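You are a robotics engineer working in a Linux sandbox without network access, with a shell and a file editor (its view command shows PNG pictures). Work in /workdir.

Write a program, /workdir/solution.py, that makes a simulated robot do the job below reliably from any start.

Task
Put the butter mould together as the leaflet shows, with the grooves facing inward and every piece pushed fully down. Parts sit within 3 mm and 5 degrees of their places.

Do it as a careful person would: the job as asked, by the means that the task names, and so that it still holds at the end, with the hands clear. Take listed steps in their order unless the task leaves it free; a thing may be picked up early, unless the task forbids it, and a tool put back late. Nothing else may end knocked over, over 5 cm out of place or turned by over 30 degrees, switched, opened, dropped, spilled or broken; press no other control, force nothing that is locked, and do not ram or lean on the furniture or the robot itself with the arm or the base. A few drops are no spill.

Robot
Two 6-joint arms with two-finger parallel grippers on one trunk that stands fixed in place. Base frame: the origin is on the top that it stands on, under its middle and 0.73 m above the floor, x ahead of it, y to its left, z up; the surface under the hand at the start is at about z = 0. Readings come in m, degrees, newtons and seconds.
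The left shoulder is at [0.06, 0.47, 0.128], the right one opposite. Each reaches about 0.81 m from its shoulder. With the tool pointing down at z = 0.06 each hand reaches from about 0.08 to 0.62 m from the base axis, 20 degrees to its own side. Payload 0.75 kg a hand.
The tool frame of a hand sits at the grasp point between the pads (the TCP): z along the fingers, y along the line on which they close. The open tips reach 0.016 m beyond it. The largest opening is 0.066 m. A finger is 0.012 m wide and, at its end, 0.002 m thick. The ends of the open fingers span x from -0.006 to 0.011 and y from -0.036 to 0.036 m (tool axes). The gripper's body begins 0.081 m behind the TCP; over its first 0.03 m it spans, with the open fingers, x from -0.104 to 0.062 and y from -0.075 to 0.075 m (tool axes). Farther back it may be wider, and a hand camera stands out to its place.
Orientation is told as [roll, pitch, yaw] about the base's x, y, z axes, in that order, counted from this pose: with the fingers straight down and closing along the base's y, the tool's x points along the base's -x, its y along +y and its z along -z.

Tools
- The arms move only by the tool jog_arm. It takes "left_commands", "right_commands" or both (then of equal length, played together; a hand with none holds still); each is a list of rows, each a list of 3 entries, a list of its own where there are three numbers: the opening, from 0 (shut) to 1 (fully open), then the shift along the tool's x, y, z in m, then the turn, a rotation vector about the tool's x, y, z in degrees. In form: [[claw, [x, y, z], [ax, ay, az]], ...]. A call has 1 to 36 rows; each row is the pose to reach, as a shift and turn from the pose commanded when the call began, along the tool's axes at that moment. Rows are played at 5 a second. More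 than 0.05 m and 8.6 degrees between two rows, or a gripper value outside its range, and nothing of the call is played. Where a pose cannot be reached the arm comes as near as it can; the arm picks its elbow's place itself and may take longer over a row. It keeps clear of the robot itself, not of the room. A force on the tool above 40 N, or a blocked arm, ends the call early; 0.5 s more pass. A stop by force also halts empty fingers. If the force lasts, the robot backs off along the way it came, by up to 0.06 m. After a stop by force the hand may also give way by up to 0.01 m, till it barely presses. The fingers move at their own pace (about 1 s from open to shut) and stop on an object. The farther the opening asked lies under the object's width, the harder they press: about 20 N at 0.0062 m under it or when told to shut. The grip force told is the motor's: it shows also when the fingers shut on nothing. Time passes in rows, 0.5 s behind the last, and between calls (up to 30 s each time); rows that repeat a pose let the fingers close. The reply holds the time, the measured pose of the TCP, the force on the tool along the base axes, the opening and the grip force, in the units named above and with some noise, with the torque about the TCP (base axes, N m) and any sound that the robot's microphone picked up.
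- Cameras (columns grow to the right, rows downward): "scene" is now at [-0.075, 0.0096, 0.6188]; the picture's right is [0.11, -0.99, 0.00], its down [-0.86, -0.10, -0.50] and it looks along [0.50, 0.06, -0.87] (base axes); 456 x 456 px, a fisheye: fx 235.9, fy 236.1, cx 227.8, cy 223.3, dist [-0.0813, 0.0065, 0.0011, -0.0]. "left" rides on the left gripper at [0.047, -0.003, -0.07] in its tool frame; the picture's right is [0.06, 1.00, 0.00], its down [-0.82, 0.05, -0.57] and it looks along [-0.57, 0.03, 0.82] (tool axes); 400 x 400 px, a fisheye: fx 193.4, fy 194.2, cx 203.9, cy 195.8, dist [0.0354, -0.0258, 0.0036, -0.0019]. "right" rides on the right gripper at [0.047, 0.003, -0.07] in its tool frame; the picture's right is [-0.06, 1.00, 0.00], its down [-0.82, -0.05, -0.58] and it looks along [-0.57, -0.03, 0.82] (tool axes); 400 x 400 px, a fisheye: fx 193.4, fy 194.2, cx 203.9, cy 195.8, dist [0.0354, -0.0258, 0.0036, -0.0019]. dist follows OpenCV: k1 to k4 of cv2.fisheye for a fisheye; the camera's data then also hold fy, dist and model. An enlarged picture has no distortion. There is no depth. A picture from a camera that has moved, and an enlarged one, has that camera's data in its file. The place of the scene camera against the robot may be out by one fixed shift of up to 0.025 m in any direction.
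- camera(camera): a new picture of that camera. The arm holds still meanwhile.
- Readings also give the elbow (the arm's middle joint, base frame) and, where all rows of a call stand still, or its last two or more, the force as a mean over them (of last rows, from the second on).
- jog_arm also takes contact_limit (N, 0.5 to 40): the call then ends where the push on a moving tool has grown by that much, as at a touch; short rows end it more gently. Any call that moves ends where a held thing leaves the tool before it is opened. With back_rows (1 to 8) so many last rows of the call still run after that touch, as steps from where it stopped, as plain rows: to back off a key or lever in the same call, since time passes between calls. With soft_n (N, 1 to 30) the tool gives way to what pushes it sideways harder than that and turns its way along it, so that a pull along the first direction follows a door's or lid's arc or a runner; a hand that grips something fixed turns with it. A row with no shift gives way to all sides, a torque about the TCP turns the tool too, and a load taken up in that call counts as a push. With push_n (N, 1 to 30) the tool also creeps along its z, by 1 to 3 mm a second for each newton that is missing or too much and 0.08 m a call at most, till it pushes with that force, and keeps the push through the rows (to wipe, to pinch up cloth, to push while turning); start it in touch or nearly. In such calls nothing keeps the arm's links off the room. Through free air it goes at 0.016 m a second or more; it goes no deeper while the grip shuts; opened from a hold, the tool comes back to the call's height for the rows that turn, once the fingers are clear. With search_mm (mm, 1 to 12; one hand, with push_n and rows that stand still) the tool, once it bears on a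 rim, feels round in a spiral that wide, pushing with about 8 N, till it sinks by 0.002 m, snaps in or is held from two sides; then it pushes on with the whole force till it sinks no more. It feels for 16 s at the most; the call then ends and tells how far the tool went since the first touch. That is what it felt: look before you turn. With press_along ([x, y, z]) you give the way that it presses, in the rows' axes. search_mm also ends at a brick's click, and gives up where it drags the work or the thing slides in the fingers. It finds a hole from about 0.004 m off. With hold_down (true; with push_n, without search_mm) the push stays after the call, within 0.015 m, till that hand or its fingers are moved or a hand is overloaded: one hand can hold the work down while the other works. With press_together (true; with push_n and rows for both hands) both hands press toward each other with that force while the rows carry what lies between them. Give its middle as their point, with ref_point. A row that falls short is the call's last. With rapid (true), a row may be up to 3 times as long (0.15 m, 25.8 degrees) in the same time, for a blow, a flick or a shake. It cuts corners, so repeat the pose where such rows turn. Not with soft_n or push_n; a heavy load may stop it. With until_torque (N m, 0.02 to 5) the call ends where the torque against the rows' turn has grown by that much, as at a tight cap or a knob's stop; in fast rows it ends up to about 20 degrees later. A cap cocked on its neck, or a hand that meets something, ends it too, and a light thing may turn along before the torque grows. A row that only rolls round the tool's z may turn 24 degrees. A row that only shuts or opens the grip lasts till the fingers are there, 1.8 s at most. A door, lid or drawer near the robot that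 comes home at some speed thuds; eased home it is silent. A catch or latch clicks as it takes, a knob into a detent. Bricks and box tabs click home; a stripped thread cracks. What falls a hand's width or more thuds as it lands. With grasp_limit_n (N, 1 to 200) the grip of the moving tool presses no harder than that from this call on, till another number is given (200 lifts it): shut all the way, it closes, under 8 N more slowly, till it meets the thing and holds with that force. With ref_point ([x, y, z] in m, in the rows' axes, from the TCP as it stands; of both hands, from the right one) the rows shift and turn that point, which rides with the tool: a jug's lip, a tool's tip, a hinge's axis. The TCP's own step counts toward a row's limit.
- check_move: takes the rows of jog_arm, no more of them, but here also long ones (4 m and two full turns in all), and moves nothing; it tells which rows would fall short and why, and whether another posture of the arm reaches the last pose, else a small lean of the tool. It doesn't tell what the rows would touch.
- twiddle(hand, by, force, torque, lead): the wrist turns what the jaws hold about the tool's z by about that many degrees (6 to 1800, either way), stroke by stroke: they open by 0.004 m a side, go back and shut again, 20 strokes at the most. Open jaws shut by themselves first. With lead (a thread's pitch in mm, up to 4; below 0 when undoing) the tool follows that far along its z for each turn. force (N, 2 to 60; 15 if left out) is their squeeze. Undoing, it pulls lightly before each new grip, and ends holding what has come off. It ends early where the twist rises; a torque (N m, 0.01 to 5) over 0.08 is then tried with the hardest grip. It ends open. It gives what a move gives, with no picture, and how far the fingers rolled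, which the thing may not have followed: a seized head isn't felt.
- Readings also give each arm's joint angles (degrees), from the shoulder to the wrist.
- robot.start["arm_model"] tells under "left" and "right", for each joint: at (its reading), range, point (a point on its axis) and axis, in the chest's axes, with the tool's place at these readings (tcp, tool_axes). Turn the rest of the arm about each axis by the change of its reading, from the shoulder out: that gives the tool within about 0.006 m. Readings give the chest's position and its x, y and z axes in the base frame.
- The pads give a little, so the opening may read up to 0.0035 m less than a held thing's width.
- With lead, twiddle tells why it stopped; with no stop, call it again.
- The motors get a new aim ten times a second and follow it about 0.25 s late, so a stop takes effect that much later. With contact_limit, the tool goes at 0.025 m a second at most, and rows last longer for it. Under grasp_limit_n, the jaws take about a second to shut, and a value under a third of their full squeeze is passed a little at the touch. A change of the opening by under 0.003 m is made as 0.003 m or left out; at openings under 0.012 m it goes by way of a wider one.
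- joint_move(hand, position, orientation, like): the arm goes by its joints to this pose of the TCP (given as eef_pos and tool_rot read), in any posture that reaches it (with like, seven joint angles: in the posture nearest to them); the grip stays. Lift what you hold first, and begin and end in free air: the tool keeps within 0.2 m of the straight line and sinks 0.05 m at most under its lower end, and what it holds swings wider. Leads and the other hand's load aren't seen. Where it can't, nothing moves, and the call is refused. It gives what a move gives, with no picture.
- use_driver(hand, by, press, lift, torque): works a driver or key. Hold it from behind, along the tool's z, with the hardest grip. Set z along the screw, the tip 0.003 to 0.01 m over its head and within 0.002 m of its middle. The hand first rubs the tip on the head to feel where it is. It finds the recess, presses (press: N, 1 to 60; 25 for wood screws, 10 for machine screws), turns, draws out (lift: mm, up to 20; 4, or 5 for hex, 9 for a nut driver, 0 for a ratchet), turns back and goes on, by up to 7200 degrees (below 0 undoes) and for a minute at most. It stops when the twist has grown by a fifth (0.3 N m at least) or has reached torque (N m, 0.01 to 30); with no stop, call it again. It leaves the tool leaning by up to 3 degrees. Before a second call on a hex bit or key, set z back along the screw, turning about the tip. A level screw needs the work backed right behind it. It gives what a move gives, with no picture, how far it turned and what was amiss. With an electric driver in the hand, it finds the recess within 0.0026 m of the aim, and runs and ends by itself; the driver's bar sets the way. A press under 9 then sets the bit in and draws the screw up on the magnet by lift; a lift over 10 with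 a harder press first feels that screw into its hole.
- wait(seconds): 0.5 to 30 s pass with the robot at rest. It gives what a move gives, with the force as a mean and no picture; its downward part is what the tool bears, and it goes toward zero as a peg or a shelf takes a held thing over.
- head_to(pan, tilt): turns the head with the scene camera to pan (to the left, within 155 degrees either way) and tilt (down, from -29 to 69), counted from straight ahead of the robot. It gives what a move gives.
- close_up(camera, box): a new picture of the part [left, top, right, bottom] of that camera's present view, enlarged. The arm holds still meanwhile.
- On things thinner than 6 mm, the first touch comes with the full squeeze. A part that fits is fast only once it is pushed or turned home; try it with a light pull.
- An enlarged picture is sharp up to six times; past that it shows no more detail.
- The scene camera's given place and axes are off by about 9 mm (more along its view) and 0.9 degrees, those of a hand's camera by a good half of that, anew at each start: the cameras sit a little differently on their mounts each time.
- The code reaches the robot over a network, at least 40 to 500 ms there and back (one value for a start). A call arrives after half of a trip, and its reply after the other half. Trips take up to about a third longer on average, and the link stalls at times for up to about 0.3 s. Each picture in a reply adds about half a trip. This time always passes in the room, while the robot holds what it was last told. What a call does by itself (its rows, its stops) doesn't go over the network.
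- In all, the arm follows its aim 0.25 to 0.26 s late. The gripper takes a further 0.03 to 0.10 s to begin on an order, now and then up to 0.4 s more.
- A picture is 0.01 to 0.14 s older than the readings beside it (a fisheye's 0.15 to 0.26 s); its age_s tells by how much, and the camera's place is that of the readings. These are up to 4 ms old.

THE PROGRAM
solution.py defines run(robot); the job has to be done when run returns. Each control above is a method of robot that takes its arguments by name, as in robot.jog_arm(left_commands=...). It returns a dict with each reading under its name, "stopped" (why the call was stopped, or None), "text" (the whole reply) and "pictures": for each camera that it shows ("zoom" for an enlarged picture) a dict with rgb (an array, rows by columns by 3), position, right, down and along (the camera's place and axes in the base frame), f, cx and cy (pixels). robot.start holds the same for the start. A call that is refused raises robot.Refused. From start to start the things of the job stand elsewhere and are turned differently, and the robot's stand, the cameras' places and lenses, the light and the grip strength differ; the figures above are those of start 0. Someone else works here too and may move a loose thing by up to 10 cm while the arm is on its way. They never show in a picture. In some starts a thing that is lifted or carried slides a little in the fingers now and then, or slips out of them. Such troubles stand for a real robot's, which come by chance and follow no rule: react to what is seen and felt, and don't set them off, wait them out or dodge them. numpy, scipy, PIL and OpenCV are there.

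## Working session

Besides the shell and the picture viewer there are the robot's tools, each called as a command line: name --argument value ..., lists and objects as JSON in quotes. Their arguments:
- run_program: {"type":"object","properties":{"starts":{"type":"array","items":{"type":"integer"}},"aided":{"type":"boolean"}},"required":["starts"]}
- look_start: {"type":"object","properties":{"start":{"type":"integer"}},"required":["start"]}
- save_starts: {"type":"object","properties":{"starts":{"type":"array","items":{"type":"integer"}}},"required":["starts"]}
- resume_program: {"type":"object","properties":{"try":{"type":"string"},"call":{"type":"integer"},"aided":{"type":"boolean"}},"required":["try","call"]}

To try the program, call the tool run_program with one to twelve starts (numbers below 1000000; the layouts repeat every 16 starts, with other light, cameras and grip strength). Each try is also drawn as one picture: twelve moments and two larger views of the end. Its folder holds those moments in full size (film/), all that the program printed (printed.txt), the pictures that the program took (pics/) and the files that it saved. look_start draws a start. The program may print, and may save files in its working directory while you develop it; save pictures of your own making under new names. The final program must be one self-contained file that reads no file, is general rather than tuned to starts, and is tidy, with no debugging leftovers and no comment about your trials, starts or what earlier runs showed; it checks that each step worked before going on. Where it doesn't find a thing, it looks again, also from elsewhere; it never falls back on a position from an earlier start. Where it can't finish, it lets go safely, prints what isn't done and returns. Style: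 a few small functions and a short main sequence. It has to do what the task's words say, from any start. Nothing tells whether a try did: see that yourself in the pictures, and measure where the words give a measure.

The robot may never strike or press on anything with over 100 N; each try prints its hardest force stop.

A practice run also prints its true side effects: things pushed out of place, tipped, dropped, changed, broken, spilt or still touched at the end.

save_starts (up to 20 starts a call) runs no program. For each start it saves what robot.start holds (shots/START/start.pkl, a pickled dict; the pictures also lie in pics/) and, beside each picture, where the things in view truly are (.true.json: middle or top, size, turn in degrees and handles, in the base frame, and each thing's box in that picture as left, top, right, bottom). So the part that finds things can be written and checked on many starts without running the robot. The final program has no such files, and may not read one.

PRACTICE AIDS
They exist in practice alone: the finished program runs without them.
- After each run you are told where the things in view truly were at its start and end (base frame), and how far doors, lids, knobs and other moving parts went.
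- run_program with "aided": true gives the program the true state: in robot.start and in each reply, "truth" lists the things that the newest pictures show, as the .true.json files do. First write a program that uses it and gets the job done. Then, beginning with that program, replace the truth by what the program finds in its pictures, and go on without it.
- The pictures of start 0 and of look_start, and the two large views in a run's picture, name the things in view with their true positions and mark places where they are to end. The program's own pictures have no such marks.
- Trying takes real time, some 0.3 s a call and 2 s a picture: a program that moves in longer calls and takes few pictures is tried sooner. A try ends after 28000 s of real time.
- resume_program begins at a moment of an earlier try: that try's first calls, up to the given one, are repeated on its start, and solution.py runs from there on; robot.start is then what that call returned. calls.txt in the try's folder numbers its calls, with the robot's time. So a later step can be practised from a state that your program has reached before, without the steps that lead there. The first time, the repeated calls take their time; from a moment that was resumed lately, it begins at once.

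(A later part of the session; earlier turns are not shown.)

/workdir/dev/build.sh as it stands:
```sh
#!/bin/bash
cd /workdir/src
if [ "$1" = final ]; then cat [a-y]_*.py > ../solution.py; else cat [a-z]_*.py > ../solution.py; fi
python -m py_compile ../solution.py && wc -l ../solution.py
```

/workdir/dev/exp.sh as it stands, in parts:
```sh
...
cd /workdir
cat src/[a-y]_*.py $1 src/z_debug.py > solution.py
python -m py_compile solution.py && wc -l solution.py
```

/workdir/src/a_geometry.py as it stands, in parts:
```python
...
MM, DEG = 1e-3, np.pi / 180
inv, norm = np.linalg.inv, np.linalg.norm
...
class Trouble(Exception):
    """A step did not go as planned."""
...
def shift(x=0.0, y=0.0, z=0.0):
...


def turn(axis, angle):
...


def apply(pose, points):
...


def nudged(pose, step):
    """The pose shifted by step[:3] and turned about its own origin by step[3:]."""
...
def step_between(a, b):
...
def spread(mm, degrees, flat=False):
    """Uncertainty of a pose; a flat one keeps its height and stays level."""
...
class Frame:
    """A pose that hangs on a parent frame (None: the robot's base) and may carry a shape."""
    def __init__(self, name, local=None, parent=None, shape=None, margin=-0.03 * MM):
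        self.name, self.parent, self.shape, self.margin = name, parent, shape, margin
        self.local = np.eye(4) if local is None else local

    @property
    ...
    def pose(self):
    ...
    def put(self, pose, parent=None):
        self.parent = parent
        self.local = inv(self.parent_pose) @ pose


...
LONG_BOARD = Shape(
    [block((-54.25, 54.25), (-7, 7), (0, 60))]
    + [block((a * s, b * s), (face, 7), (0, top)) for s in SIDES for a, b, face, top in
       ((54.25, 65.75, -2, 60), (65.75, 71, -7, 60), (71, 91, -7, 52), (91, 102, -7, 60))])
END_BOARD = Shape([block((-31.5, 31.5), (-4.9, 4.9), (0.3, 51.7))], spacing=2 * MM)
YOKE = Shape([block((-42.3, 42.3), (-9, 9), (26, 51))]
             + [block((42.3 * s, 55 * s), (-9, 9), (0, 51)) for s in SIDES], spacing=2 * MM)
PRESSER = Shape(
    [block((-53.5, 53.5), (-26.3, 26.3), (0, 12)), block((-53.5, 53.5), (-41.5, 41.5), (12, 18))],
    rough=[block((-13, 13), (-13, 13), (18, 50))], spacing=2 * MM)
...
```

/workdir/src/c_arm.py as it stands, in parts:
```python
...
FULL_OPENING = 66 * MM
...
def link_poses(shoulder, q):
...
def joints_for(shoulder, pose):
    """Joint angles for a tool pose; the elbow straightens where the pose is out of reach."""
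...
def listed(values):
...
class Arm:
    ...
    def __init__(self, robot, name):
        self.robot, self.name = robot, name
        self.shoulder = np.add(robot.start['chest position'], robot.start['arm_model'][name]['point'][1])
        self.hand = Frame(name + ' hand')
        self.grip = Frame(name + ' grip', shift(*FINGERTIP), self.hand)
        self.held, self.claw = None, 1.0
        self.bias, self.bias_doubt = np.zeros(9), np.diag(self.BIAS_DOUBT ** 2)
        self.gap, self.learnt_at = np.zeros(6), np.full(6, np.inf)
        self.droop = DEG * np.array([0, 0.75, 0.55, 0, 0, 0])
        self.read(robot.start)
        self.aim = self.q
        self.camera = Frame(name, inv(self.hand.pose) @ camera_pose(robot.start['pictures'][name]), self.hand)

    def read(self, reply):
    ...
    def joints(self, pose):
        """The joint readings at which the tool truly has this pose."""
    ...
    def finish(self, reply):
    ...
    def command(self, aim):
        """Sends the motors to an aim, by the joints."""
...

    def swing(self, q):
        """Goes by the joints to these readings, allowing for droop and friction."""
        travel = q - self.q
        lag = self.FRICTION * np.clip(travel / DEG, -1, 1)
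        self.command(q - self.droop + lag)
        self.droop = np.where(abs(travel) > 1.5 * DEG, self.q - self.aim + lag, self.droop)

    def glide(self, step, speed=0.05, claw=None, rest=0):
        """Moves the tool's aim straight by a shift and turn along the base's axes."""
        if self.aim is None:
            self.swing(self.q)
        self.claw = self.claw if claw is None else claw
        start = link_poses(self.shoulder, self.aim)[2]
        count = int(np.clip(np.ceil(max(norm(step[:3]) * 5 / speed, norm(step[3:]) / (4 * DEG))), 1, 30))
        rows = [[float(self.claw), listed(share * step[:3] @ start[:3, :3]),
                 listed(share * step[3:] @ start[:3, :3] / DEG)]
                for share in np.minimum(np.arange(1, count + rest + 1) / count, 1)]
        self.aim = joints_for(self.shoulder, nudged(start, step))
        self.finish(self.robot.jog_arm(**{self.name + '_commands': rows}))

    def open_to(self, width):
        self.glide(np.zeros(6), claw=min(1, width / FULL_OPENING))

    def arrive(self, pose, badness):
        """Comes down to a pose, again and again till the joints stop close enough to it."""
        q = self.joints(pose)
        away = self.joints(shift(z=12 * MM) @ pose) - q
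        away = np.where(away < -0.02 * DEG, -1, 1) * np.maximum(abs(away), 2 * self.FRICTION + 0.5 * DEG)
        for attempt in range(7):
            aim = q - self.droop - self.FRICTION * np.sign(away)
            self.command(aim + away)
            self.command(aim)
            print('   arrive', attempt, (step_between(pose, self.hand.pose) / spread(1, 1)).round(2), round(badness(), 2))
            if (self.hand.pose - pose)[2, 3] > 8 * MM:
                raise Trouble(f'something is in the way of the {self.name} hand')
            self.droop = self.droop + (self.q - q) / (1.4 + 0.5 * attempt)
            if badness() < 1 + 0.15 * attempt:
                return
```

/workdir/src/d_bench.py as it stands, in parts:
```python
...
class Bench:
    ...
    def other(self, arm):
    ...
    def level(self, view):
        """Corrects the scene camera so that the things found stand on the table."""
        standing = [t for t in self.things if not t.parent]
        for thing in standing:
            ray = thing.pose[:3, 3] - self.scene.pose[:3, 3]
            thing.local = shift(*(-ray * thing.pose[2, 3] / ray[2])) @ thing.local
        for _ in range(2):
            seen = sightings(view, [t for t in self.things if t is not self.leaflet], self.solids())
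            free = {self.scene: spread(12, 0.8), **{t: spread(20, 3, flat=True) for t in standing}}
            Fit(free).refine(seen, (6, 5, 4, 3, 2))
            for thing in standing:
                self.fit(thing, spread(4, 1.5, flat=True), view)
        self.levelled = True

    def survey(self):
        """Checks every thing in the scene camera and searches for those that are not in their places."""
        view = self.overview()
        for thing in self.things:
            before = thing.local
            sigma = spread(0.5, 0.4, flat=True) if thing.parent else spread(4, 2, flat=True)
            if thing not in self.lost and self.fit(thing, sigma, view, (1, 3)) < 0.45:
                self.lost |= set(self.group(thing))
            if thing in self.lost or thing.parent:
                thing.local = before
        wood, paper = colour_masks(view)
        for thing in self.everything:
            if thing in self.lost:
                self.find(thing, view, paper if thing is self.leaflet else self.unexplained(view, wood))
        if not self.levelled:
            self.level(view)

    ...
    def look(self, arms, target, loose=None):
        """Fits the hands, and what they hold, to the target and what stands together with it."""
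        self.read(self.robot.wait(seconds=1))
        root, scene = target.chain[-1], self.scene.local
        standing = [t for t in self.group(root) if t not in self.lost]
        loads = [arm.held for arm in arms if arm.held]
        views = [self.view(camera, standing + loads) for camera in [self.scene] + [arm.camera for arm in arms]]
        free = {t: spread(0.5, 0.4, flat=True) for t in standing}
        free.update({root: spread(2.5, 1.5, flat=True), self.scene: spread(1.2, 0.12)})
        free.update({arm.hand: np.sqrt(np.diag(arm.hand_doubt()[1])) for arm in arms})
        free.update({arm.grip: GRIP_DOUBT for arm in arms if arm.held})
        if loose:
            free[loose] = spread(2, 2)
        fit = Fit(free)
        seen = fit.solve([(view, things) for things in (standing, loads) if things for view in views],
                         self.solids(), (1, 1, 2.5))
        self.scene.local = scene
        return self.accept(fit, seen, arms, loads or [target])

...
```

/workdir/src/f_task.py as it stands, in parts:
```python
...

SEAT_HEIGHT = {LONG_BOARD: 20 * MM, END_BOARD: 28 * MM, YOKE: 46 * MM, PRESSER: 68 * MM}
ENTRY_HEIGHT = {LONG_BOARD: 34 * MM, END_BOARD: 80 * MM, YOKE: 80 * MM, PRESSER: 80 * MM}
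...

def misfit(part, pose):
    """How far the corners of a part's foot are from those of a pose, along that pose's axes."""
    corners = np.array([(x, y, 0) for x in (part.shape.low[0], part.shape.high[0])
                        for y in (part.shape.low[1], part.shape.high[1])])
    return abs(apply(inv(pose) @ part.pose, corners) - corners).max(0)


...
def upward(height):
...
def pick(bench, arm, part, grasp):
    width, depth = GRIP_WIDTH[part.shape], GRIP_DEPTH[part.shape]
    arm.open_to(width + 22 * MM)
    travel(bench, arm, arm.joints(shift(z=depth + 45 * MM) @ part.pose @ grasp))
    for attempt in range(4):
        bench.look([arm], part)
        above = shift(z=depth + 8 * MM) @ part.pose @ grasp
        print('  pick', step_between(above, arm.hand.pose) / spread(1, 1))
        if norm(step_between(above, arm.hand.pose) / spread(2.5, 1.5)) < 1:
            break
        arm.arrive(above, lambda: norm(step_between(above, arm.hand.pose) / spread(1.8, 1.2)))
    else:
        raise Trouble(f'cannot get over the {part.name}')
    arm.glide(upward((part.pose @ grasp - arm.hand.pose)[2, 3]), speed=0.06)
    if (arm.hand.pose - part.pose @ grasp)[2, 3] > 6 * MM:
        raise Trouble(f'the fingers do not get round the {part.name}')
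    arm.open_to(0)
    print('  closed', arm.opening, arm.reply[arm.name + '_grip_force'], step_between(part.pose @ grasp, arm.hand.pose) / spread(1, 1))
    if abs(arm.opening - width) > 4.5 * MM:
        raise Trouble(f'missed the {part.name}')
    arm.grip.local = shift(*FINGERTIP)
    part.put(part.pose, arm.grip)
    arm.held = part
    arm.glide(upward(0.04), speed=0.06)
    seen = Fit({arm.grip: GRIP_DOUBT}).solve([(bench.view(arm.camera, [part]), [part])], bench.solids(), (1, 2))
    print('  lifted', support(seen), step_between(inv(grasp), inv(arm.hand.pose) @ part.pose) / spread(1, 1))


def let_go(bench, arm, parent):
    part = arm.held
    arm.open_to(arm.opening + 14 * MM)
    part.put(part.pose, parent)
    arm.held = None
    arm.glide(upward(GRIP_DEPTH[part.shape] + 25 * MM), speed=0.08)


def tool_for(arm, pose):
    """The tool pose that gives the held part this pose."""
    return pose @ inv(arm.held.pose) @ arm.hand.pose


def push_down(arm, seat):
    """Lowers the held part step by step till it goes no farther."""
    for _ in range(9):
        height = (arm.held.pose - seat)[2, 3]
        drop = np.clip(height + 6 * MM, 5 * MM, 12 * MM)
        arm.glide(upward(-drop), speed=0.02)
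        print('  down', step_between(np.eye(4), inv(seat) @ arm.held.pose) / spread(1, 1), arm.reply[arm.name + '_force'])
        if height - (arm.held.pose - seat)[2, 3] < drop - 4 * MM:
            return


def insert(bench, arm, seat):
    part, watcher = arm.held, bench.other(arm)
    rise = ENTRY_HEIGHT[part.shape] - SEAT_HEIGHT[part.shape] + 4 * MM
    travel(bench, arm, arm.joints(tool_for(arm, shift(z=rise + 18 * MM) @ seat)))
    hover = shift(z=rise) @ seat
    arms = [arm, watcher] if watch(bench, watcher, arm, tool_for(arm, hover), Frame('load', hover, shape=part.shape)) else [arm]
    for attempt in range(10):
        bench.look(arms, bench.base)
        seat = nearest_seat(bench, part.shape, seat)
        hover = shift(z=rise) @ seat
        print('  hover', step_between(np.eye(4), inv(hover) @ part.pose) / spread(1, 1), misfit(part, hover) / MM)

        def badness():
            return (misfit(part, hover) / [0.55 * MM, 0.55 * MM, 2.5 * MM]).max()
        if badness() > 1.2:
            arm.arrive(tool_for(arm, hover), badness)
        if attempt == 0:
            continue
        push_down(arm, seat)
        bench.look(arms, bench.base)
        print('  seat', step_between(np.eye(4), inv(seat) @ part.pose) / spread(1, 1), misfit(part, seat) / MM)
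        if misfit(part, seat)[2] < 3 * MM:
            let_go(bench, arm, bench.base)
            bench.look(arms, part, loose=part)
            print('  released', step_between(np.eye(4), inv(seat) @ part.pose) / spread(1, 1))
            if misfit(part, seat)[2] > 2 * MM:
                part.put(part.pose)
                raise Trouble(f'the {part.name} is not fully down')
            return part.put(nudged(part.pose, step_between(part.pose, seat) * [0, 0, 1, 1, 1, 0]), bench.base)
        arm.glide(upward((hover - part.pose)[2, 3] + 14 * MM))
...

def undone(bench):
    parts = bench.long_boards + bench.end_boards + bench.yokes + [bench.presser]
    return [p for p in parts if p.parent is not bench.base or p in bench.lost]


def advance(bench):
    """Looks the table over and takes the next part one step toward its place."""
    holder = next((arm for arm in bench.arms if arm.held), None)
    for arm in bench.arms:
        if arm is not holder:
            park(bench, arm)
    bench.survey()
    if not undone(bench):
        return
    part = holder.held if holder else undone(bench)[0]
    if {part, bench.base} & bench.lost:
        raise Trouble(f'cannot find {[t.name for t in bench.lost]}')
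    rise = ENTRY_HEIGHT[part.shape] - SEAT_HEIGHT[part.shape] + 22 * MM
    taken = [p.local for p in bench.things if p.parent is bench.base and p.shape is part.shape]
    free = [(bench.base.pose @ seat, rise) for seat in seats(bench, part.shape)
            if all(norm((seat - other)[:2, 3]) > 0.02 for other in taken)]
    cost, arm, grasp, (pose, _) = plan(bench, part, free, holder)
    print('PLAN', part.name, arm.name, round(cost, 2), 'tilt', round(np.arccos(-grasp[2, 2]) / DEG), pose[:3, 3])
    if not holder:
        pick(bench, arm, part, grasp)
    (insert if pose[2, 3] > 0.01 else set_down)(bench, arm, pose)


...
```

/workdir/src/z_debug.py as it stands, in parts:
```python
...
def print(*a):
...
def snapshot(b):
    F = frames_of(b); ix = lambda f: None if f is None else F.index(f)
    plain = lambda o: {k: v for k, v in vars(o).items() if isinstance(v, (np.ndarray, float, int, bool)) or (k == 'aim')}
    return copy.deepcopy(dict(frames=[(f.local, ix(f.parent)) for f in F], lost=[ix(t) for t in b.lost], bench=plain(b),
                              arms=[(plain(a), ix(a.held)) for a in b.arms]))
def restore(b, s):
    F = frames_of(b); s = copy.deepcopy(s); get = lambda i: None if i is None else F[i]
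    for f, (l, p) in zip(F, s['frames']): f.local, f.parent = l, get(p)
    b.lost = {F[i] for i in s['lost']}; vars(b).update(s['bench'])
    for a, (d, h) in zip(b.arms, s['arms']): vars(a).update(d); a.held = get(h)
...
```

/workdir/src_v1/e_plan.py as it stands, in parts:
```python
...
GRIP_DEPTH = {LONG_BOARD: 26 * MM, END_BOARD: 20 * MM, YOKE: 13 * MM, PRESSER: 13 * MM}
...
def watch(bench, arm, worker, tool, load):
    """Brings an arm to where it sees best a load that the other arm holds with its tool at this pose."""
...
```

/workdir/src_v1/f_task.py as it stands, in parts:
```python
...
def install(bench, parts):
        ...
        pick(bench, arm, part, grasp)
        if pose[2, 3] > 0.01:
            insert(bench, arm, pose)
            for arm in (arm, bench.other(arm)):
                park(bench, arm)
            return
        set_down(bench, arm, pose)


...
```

View /workdir/runs/017_start11/look_238.jpg

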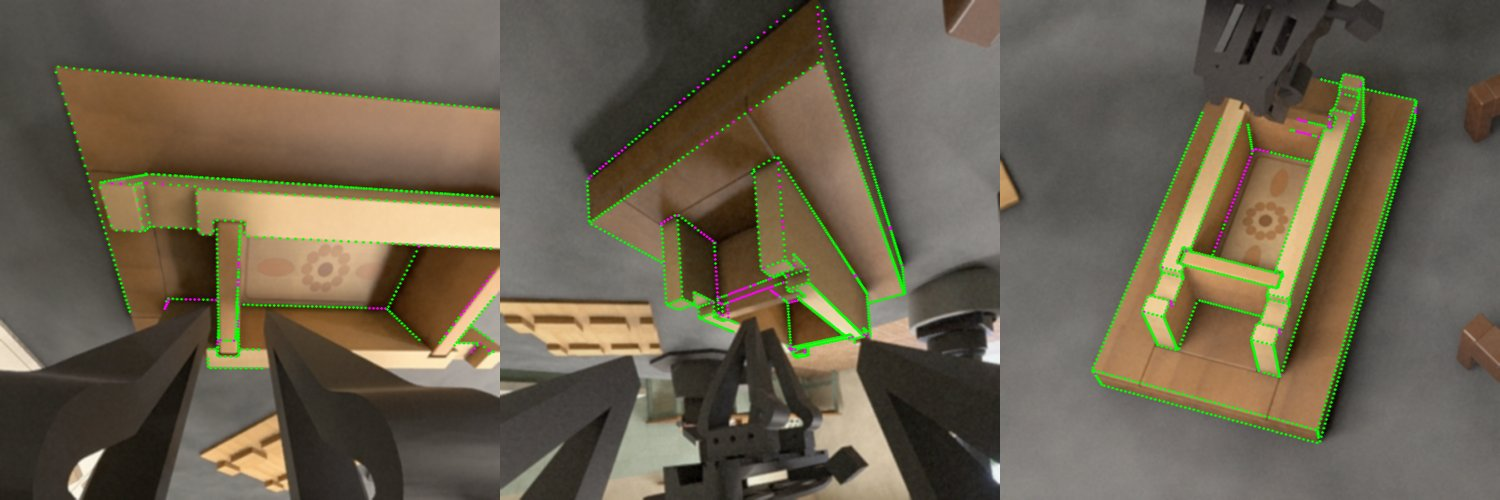

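View /workdir/runs/017_start1/look_147.jpg

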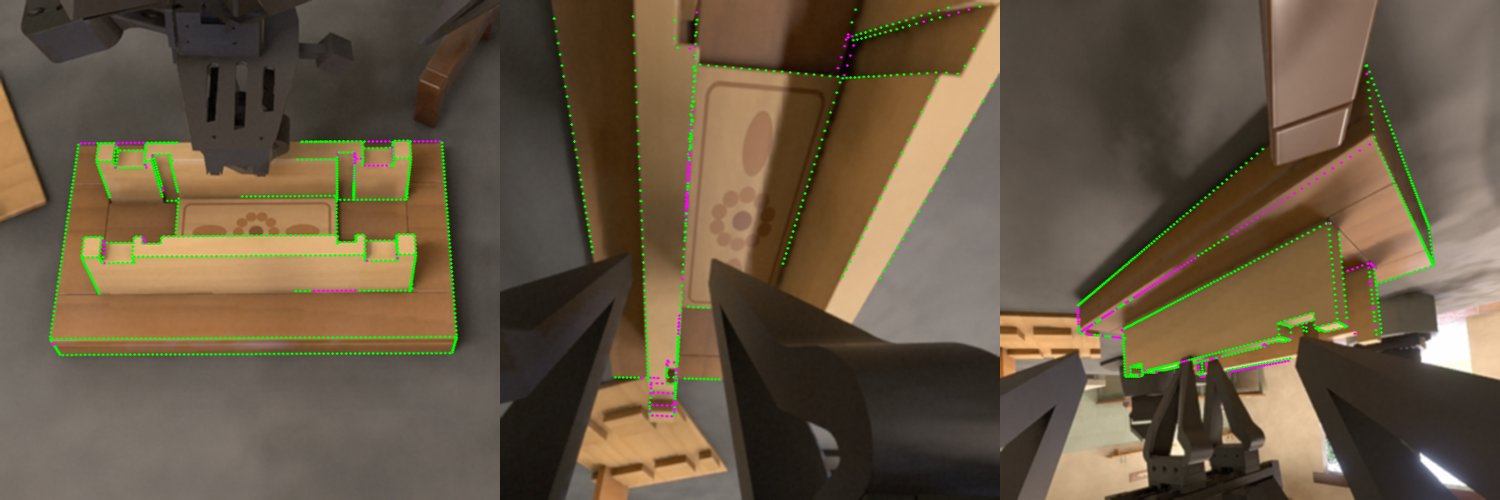

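```bash
cd /workdir/src && python - <<'EOF'
import re
def sub(f, a, b):
    s = open(f).read(); assert s.count(a) == 1, (f, a, s.count(a)); open(f, 'w').write(s.replace(a, b))
sub('a_geometry.py', """        self.local = np.eye(4) if local is None else local
""", """        self.local = self.home = np.eye(4) if local is None else local
""")
sub('a_geometry.py', """        self.local = inv(self.parent_pose) @ pose
""", """        self.local = self.home = inv(self.parent_pose) @ pose
""")
s = open('c_arm.py').read()
i, j = s.index('    def swing(self, q):'), s.index('    def open_to(')
s = s[:i] + '''    def swing(self, q):
        """Goes by the joints to these readings, allowing for droop and friction."""
        travel = q - self.q
        self.lag = self.FRICTION * np.clip(travel / DEG, -1, 1)
        self.command(q - self.droop + self.lag)
        self.droop = np.where(abs(travel) > 1.5 * DEG, self.q - self.aim + self.lag, self.droop)

    def relax(self):
        """Stops pressing on anything."""
        self.swing(self.q)

    def glide(self, step, speed=0.05):
        """Moves the tool straight by a shift and turn along the base's axes, taking up the joints' play first."""
        if self.aim is None:
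            self.relax()
        start, here = (link_poses(self.shoulder, q)[2] for q in (self.aim, self.aim - self.lag))
        count = int(np.clip(np.ceil(max(norm(step[:3]) * 5 / speed, norm(step[3:]) / (4 * DEG))), 1, 30))
        path = np.array([joints_for(self.shoulder, nudged(here, share * step))
                         for share in np.linspace(0, 1, count + 1)])
        self.lag = np.where(abs(path[-1] - path[0]) > 0.1 * DEG, self.FRICTION * np.sign(path[-1] - path[0]), self.lag)
        self.aim = path[-1] + self.lag
        steps = [step_between(np.eye(4), inv(start) @ link_poses(self.shoulder, q + self.lag)[2]) for q in path]
        rows = [[float(self.claw), listed(s[:3]), listed(s[3:] / DEG)] for s in steps]
        self.finish(self.robot.jog_arm(**{self.name + '_commands': rows}))

''' + s[j:]
open('c_arm.py', 'w').write(s)
sub('c_arm.py', """        self.glide(np.zeros(6), claw=min(1, width / FULL_OPENING))
""", """        self.claw = min(1, width / FULL_OPENING)
        self.glide(np.zeros(6))
""")
sub('c_arm.py', "        self.aim = self.q\n", "        self.aim, self.lag = None, np.zeros(6)\n")
sub('c_arm.py', """            aim = q - self.droop - self.FRICTION * np.sign(away)
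""", """            self.lag = -self.FRICTION * np.sign(away)
            aim = q - self.droop + self.lag
""")
sub('d_bench.py', """        free = {t: spread(0.5, 0.4, flat=True) for t in standing}
""", """        for thing in standing:
            thing.local = thing.home if thing.parent else thing.local
        free = {t: spread(0.6, 0.4, flat=True) for t in standing}
""")
s = open('f_task.py').read()
i, j = s.index('SEAT_HEIGHT = '), s.index('def misfit(')
s = s[:i] + '''SEAT = {LONG_BOARD: (0, 34.5, 20), END_BOARD: (60, 0, 28), YOKE: (81, 0, 46), PRESSER: (0, 0, 68)}
INSERTION = {LONG_BOARD: 14 * MM, END_BOARD: 52 * MM, YOKE: 34 * MM, PRESSER: 12 * MM}


def seats(shape):
    """Poses in the base's frame where a part of this shape belongs."""
    return [turn('z', side) @ shift(*MM * np.array(SEAT[shape])) @ turn('z', flip)
            for side in (0, np.pi) for flip in ((0, np.pi) if shape in (END_BOARD, YOKE) else (0,))]


def adapted(bench, shape, seat):
    """A seat in the room, moved as far as the boards that take the part are seen to stand off their own seats."""
    if shape is LONG_BOARD:
        return bench.base.pose @ seat
    a, b = (apply(t.local @ inv(t.home), seat[:3, 3] + t.home[:3, 3] * [0, 1, 0]) for t in bench.long_boards)
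    middle, yaw = (a + b) / 2, -np.arctan((b - a)[0] / (b - a)[1])
    if shape is PRESSER:
        middle[0], yaw = np.mean([t.local[0, 3] for t in bench.end_boards]), 0
    return bench.base.pose @ nudged(seat, np.r_[middle - seat[:3, 3], 0, 0, yaw])


''' + s[j:]
i, j = s.index('def let_go('), s.index('def tool_for(')
s = s[:i] + '''def let_go(arm, pose, parent=None):
    """Leaves the held part at a pose and lifts the hand off it."""
    part = arm.held
    part.put(pose, parent)
    arm.held = None
    arm.relax()
    arm.open_to(arm.opening + 14 * MM)
    arm.glide(upward(GRIP_DEPTH[part.shape] + 20 * MM), speed=0.08)


''' + s[j:]
i, j = s.index('def push_down('), s.index('def undone(')
s = s[:i] + '''def push_down(arm, seat):
    """Lowers the held part step by step till the arm presses on it."""
    aim = (arm.held.pose - seat)[2, 3]
    for _ in range(10):
        drop = np.clip(aim + 6 * MM, 3 * MM, 12 * MM)
        arm.glide(upward(-drop), speed=0.02)
        aim -= drop
        print('  down', step_between(np.eye(4), inv(seat) @ arm.held.pose) / spread(1, 1), arm.reply[arm.name + '_force'])
        if (arm.held.pose - seat)[2, 3] - aim > 4.5 * MM:
            return


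def insert(bench, arm, seat):
    part, watcher = arm.held, bench.other(arm)
    above = shift(z=INSERTION[part.shape] + 4 * MM)
    hover = above @ bench.base.pose @ seat
    travel(bench, arm, arm.joints(tool_for(arm, shift(z=18 * MM) @ hover)))
    arms = [arm, watcher] if watch(bench, watcher, arm, tool_for(arm, hover), Frame('load', hover, shape=part.shape)) else [arm]
    for attempt in range(10):
        bench.look(arms, bench.base)
        goal = adapted(bench, part.shape, seat)
        print('  hover', step_between(np.eye(4), inv(above @ goal) @ part.pose) / spread(1, 1), 'goal', step_between(np.eye(4), inv(bench.base.pose @ seat) @ goal) / spread(1, 1))

        def badness():
            return (misfit(part, above @ goal) / [0.55 * MM, 0.55 * MM, 2.5 * MM]).max()
        far = badness() > 6
        if badness() > 1.2:
            arm.arrive(tool_for(arm, above @ goal), badness)
        if far:
            continue
        push_down(arm, goal)
        bench.look(arms, bench.base)
        off = step_between(np.eye(4), inv(bench.base.pose @ seat) @ part.pose)
        print('  seat', off / spread(1, 1))
        if off[2] < 2.3 * MM and norm(off[:2]) < 4 * MM:
            let_go(arm, bench.base.pose @ seat, bench.base)
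            bench.look(arms, part, loose=part)
            print('  released', step_between(np.eye(4), inv(seat) @ part.local) / spread(1, 1))
            return
        arm.relax()
        arm.glide(upward((above @ goal - part.pose)[2, 3] + 8 * MM))
    raise Trouble(f'the {part.name} does not go in')


def set_down(bench, arm, spot):
    part = arm.held
    travel(bench, arm, arm.joints(tool_for(arm, shift(z=0.03) @ spot)))
    hover = shift(z=10 * MM) @ spot
    arm.arrive(tool_for(arm, hover), lambda: (misfit(part, hover) / [4 * MM, 4 * MM, 3 * MM]).max())
    push_down(arm, spot)
    let_go(arm, nudged(part.pose, step_between(part.pose, spot) * [0, 0, 1, 1, 1, 0]))


''' + s[j:]
open('f_task.py', 'w').write(s)
sub('f_task.py', """    rise = ENTRY_HEIGHT[part.shape] - SEAT_HEIGHT[part.shape] + 22 * MM
""", """    rise = INSERTION[part.shape] + 22 * MM
""")
sub('f_task.py', "for seat in seats(bench, part.shape)\n", "for seat in seats(part.shape)\n")
sub('f_task.py', """    (insert if pose[2, 3] > 0.01 else set_down)(bench, arm, pose)
""", """    if pose[2, 3] > 0.01:
        insert(bench, arm, next(seat for seat in seats(part.shape) if np.allclose(base @ seat, pose)))
    else:
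        set_down(bench, arm, pose)
""")
sub('f_task.py', """    free = [(bench.base.pose @ seat, rise)""", """    base = bench.base.pose
    free = [(base @ seat, rise)""")
sub('f_task.py', """    arm.glide(upward(0.04), speed=0.06)
""", """    arm.relax()
    arm.glide(upward(0.04), speed=0.06)
""")
sub('f_task.py', """                arm.open_to(arm.opening + 14 * MM)
            arm.glide(upward(0.05))""", """                arm.open_to(arm.opening + 14 * MM)
            arm.relax()
            arm.glide(upward(0.05))""")
sub('d_bench.py', """            before = thing.local
            sigma""", """            thing.local = before = thing.home if thing.parent else thing.local
            sigma""")
sub('z_debug.py', "frames=[(f.local, ix(f.parent)) for f in F]", "frames=[(f.local, f.home, ix(f.parent)) for f in F]")
sub('z_debug.py', "for f, (l, p) in zip(F, s['frames']): f.local, f.parent = l, get(p)", "for f, (l, h, p) in zip(F, s['frames']): f.local, f.home, f.parent = l, h, get(p)")
EOF
../dev/build.sh; cat /workdir/runs/017_start12/printed.txt | head; head -30 /workdir/runs/017_start12/calls.txt | cut -c1-200
```

```text
1276 ../solution.py
TROUBLE the yoke is not fully down
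TROUBLE no way to bring the yoke to its place
TROUBLE no way to bring the yoke to its place
TROUBLE no way to bring the yoke to its place
UNDONE ['yoke', 'presser']
real 715 s, cpu 128 s, calls 423
1 2.0 s joint_move
2 4.6 s joint_move
3 6.2 s head_to
4 7.5 s wait
5 7.9 s camera
6 8.4 s close_up
7 9.0 s close_up
8 9.5 s close_up
9 9.9 s close_up
10 10.5 s close_up
11 11.0 s close_up
12 17.4 s jog_arm
13 20.0 s joint_move
14 21.9 s wait
15 22.3 s close_up
16 24.2 s jog_arm
17 26.1 s wait
18 26.4 s close_up
19 27.0 s close_up
20 30.3 s joint_move
21 31.8 s jog_arm
22 34.5 s joint_move
23 36.4 s wait
24 36.7 s close_up
25 38.6 s jog_arm
26 40.6 s wait
27 40.9 s close_up
28 41.5 s close_up
29 44.9 s joint_move
30 45.2 s close_up
```

```bash
cd /workdir/src && python - <<'EOF'
def sub(f, a, b):
    s = open(f).read(); assert s.count(a) == 1, (f, a, s.count(a)); open(f, 'w').write(s.replace(a, b))
sub('f_task.py', "((0, np.pi) if shape in (END_BOARD, YOKE) else (0,))", "((-np.pi / 2, np.pi / 2) if shape in (END_BOARD, YOKE) else (0,))")
EOF
../dev/build.sh
cat > /workdir/dev/sum.py <<'EOF'
import sys,glob,re
for d in sorted(glob.glob('/workdir/runs/%s_start*'%sys.argv[1]),key=lambda d:int(d.split('start')[1])):
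    out=[]
    for l in open(d+'/debug.txt'):
        t=l.strip()
        if t.startswith('PLAN'):
            w=t.split(); i=w.index('tilt'); out.append('\n  '+w[1][0].upper()+w[i-2][0]+w[i+1]+('(relay)' if float(re.findall(r'[-\d.]+',t)[-1])<.01 else ''))
        elif t.startswith('TROUBLE'): out.append('!'+t[8:70]+'!')
        elif t.startswith('pick'): out.append('p')
        elif t.startswith('hover'): out.append('h')
        elif t.startswith('seat'): out.append('s(%s)'%' '.join('%.1f'%float(x) for x in re.findall(r'-?\d+\.\d*',t)[:3]))
        elif t.startswith('released'): out.append('R(%s)'%' '.join('%.1f'%float(x) for x in re.findall(r'-?\d+\.\d*',t)[:3]))
        elif t.startswith('lifted'): out.append('L(%s)'%' '.join('%.0f'%float(x) for x in re.findall(r'-?\d+\.\d*',t)[1:]))
        elif t.startswith(('UNDONE','Traceback','real','[stopped')): out.append('\n  '+t[:100])
    print(d.split('/')[-1],' '.join(out))
EOF
```

```text
1276 ../solution.py
```

run_program --starts '[1,10,11,12]'

```text
start 1: the program ran to its end; ended at 67 s after 74 calls; force stops 0; side effects: none; picture: runs/018_start1/film.png
truly, at the start (base frame, m): mould base middle [0.264, 0.068, 0.017], turned -89.0 degrees; long mould board middle [0.334, 0.365, 0.036], turned -64.0 degrees; end board middle [0.414, 0.337, 0.032], turned -64.0 degrees; mould yoke middle [0.425, -0.076, 0.026], turned 62.0 degrees; long mould board middle [0.28, 0.338, 0.036], turned -64.0 degrees; end board middle [0.362, 0.445, 0.032], turned -64.0 degrees; mould yoke middle [0.19, -0.112, 0.026], turned -92.0 degrees; butter presser middle [0.302, -0.224, 0.025], turned 41.0 degrees; draining rack middle [0.334, 0.364, 0.008], turned -64.0 degrees; leaflet middle [0.605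, 0.038, 0.133], turned -92.0 degrees
truly, at the end (base frame, m): mould base middle [0.264, 0.068, 0.017], turned -89.0 degrees; long mould board middle [0.334, 0.364, 0.036], turned -64.0 degrees; end board middle [0.414, 0.337, 0.032], turned -64.0 degrees; mould yoke middle [0.425, -0.076, 0.026], turned 62.0 degrees; long mould board middle [0.263, 0.348, 0.046], turned -64.0 degrees; end board middle [0.362, 0.445, 0.032], turned -64.0 degrees; mould yoke middle [0.19, -0.112, 0.026], turned -92.0 degrees; butter presser middle [0.302, -0.224, 0.025], turned 41.0 degrees; draining rack middle [0.334, 0.364, 0.008], turned -64.0 degrees
TROUBLE left arm stopped: stopped (left hand): the held thing left the tool; the commanded pose is now the measured one
TROUBLE cannot find ['long board']
TROUBLE cannot find ['long board']
TROUBLE cannot find ['long board']
UNDONE ['long board', 'long board', 'end board', 'end board', 'yoke', 'yoke', 'presser']
real 78 s, cpu 13 s, calls 75

start 10: the program ran to its end; ended at 613 s after 632 calls; force stops 0; side effects: none; picture: runs/018_start10/film.png
truly, at the start (base frame, m): mould base middle [0.236, 0.034, 0.017], turned 37.0 degrees; long mould board middle [0.406, 0.369, 0.036], turned -88.0 degrees; end board middle [0.469, 0.311, 0.032], turned -88.0 degrees; mould yoke middle [0.246, -0.196, 0.026], turned -83.0 degrees; long mould board middle [0.346, 0.366, 0.036], turned -88.0 degrees; end board middle [0.464, 0.431, 0.032], turned -88.0 degrees; mould yoke middle [0.444, 0.035, 0.026], turned 155.0 degrees; butter presser middle [0.535, -0.281, 0.025], turned -92.0 degrees; draining rack middle [0.406, 0.369, 0.008], turned -88.0 degrees; leaflet middle [0.625, 0.042, 0.133],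 turned -91.0 degrees
truly, at the end (base frame, m): mould base middle [0.236, 0.034, 0.017], turned 37.0 degrees; long mould board middle [0.257, 0.007, 0.05], turned -143.0 degrees; end board middle [0.188, -0.003, 0.054], turned -53.0 degrees; mould yoke middle [0.172, -0.014, 0.071], turned 37.0 degrees; long mould board middle [0.215, 0.061, 0.05], turned 37.0 degrees; end board middle [0.284, 0.07, 0.054], turned 127.0 degrees; mould yoke middle [0.3, 0.083, 0.071], turned 37.0 degrees; butter presser middle [0.237, 0.034, 0.093], turned 37.0 degrees; draining rack middle [0.405, 0.369, 0.008], turned -88.0 degrees
TROUBLE right arm stopped: stopped in row 5 (right hand): the held thing left the tool; the commanded pose is now the measured one
TROUBLE the yoke is not where it was expected
UNDONE []
real 735 s, cpu 80 s, calls 633

start 11: the program ran to its end; ended at 468 s after 484 calls; force stops 0; side effects: none; picture: runs/018_start11/film.png
truly, at the start (base frame, m): mould base middle [0.253, 0.053, 0.017], turned -16.0 degrees; long mould board middle [0.318, 0.38, 0.036], turned -60.0 degrees; end board middle [0.4, 0.358, 0.032], turned -60.0 degrees; mould yoke middle [0.13, -0.118, 0.026], turned -48.0 degrees; long mould board middle [0.266, 0.35, 0.036], turned -60.0 degrees; end board middle [0.34, 0.462, 0.032], turned -60.0 degrees; mould yoke middle [0.369, -0.144, 0.026], turned -153.0 degrees; butter presser middle [0.351, -0.281, 0.025], turned -11.0 degrees; draining rack middle [0.318, 0.38, 0.008], turned -60.0 degrees; leaflet middle [0.618, 0.142, 0.133], turned -97.0 degrees
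truly, at the end (base frame, m): mould base middle [0.253, 0.053, 0.017], turned -16.0 degrees; long mould board middle [0.243, 0.019, 0.05], turned 164.0 degrees; end board middle [0.31, 0.037, 0.054], turned -106.0 degrees; mould yoke middle [0.175, 0.074, 0.071], turned -16.0 degrees; long mould board middle [0.262, 0.086, 0.05], turned -16.0 degrees; end board middle [0.194, 0.069, 0.054], turned -106.0 degrees; mould yoke middle [0.33, 0.031, 0.071], turned 164.0 degrees; butter presser middle [0.253, 0.053, 0.093], turned 164.0 degrees; draining rack middle [0.299, 0.372, 0.008], turned -64.0 degrees
TROUBLE cannot find ['end board']
TROUBLE cannot find ['end board']
UNDONE []
real 555 s, cpu 67 s, calls 485

start 12: the program ran to its end; ended at 628 s after 473 calls; force stops 0; side effects: none; picture: runs/018_start12/film.png
truly, at the start (base frame, m): mould base middle [0.216, 0.031, 0.017], turned -14.0 degrees; long mould board middle [0.309, 0.344, 0.036], turned -76.0 degrees; end board middle [0.381, 0.3, 0.032], turned -76.0 degrees; mould yoke middle [0.234, -0.121, 0.026], turned 88.0 degrees; long mould board middle [0.25, 0.329, 0.036], turned -76.0 degrees; end board middle [0.352, 0.416, 0.032], turned -76.0 degrees; mould yoke middle [0.194, -0.279, 0.026], turned -12.0 degrees; butter presser middle [0.515, -0.224, 0.025], turned -64.0 degrees; leaflet middle [0.552, 0.127, 0.133], turned -89.0 degrees; draining rack middle [0.309, 0.344, 0.008], turned -76.0 degrees
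truly, at the end (base frame, m): mould base middle [0.216, 0.031, 0.017], turned -14.0 degrees; long mould board middle [0.207, -0.002, 0.05], turned 166.0 degrees; end board middle [0.274, 0.017, 0.054], turned -105.0 degrees; mould yoke middle [0.138, 0.051, 0.071], turned 165.0 degrees; long mould board middle [0.225, 0.065, 0.05], turned -14.0 degrees; end board middle [0.158, 0.046, 0.054], turned -105.0 degrees; mould yoke middle [0.294, 0.012, 0.071], turned -15.0 degrees; butter presser middle [0.217, 0.032, 0.093], turned -14.0 degrees; draining rack middle [0.307, 0.343, 0.008], turned -76.0 degrees
UNDONE []
real 691 s, cpu 65 s, calls 474
```

```bash
cd /workdir; python dev/sum.py 018; grep -n -B8 -A8 TROUBLE runs/018_start1/debug.txt | head -30 | cut -c1-250
```

```text
018_start1 
  Ll0 p p L(-2 -3 0 3 0 -0) 
  [stopped] 51 stopped (left hand): the held thing left the tool; the commanded pose is now the measur !left arm stopped: stopped (left hand): the held thing left the! !cannot find ['long board']! !cannot find ['long board']! !cannot find ['long board']! 
  UNDONE ['long board', 'long board', 'end board', 'end board', 'yoke', 'yoke', 'presser'] 
  real 78 s, cpu 13 s, calls 75
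018_start10 
  Ll0 p p L(-2 2 1 -2 -1 1) h s(-2.9 -0.5 4.1) h h s(0.2 -0.5 -0.3) R(0.3 0.2 -0.5) 
  Ll0 p p L(-1 -3 -0 3 -0 1) h h s(0.4 0.6 0.1) R(0.3 -0.5 0.0) 
  El0 p p L(-0 -1 1 2 -0 0) h h s(-1.0 -0.0 3.0) h s(1.6 -0.4 -0.0) R(1.9 -1.2 0.1) 
  El0 p p L(1 -2 0 2 -0 0) h h s(-0.9 0.4 -0.1) R(-0.9 0.6 -0.2) 
  Yr0 p p 
  [stopped] 340 stopped in row 5 (right hand): the held thing left the tool; the commanded pose is now !right arm stopped: stopped in row 5 (right hand): the held thi! 
  Yr0 p p L(0 -2 5 2 1 1) h h s(-0.4 0.4 -0.9) R(-0.2 1.3 -1.1) 
  Yl10 p p p L(-1 0 -3 -0 1 -0) !the yoke is not where it was expected! 
  Yl11(relay) 
  Yl0 p p p L(3 0 -2 0 3 -0) h h s(1.0 0.5 -1.2) R(0.5 0.9 -1.3) 
  Pr10 p p L(-1 -0 -1 -1 1 -0) h h s(0.4 0.9 2.7) h s(0.8 -0.5 6.9) h s(-0.0 0.1 1.8) R(-0.0 0.9 2.4) 
  UNDONE [] 
  real 735 s, cpu 80 s, calls 633
018_start11 
  Ll0 p p L(-1 6 -1 -6 0 -0) h h s(-0.2 0.1 -0.3) R(-0.6 0.3 -0.1) 
  Ll0 p p L(0 6 2 -6 1 0) h h s(0.5 0.5 0.5) R(0.3 -0.5 0.5) 
  El0 p p L(1 4 -1 -4 -1 0) h h s(0.8 -1.1 0.3) R(0.7 -1.1 0.1) !cannot find ['end board']! !cannot find ['end board']! 
  El0 p p p L(-6 -2 -6 2 -3 -0) h h s(1.2 -0.1 0.4) R(-0.7 -0.3 0.5) 
  Yr10 p p p L(-3 2 2 -2 2 1) h h s(0.0 -0.2 0.1) R(-0.9 -1.1 -1.1) 
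  Yr10 p p p L(1 0 -2 -1 0 -0) h h s(0.9 1.7 -1.7) R(-0.1 1.2 -1.4) 
  Pr10 p p L(0 1 -1 -0 -0 0) h h s(-1.0 1.9 2.2) R(-0.8 0.5 1.6) 
  UNDONE [] 
  real 555 s, cpu 67 s, calls 485
018_start12 
  Ll0 p p L(-1 -3 -1 3 0 -0) h h s(-2.5 -0.3 4.9) h h s(-2.1 -1.3 0.4) R(-0.4 0.4 1.2) 
  Ll0 p p L(-2 3 -2 -3 -0 0) h h s(0.0 0.3 0.7) R(0.8 0.3 0.3) 
  El0 p p L(0 0 -2 -0 -1 0) h h s(0.6 -0.2 0.4) R(-0.0 -1.2 0.3) 
  El0 p p L(1 0 -0 0 1 -0) h h s(1.2 -0.0 0.6) R(1.1 1.4 0.6) 
  Yr10 p p p L(2 1 -1 -1 -0 0) h h s(-1.5 1.4 -0.3) R(-0.4 1.4 -1.7) 
  Yr10 p p L(1 2 0 -2 -0 0) h h s(-1.0 1.1 -1.4) R(-0.8 1.9 -1.7) 
  Pr10 p p L(1 -0 -0 -0 1 -0) h h s(-0.6 1.6 2.0) R(-0.4 1.4 1.5) 
  UNDONE [] 
  real 691 s, cpu 65 s, calls 474
7-    look 37: left r 252/0.91 l 163/0.96 l 174/0.95 e 58/0.90 e 64/1.00 | scene r 444/0.83 l 419/0.88 l 272/0.84 e 147/0.94  moved 
8-  pick [ 2.32  0.15 37.82  0.13  0.93 -0.21]
9-   arrive 0 [-0.55 -0.72  0.9  -0.07 -0.21  0.08] 0.74
10-    look 42: scene r 416/0.82 l 373/0.86 l 217/0.81 e 110/0.92 | left r 206/0.80 l 159/0.94 l 121/0.92 e 14/0.71 e 30/1.00  moved 
11-  pick [-0.96 -1.26  0.13 -0.12 -0.13  0.1 ]
12-  closed 0.0131 33.3 [-1.71 -0.88  0.25 -0.1   0.02  0.06]
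13-  lifted 0.984251968503937 [-2.29 -2.77  0.24  2.96  0.01 -0.02]
14-  [stopped] 51 stopped (left hand): the held thing left the tool; the commanded pose is now the measured one
15:TROUBLE left arm stopped: stopped (left hand): the held thing left the tool; the commanded pose is now the measured one
16-advance 52
17-    survey 53: scene l 140/0.96 b 956/0.86 r 638/0.58 l 419/0.93 p 311/0.94 y 297/0.86 y 296/0.85 e 146/0.95 e 149/0.91 lost ['long board'] [('leaflet', array([ 0.42, 10.46, -0.  , -0.  , -0.  , -0.02]))]
18:TROUBLE cannot find ['long board']
19-advance 60
20-    survey 60: scene l 140/0.96 b 956/0.86 r 638/0.55 l 419/0.93 p 311/0.93 y 297/0.81 y 296/0.85 e 146/0.94 e 149/0.91 lost ['long board'] []
21:TROUBLE cannot find ['long board']
22-advance 67
23-    survey 67: scene l 140/0.96 b 956/0.86 r 638/0.53 l 419/0.93 p 311/0.92 y 297/0.87 y 296/0.85 e 146/0.94 e 149/0.90 lost ['long board'] []
24:TROUBLE cannot find ['long board']
25-UNDONE ['long board', 'long board', 'end board', 'end board', 'yoke', 'yoke', 'presser']
26-real 78 s, cpu 13 s, calls 75
```

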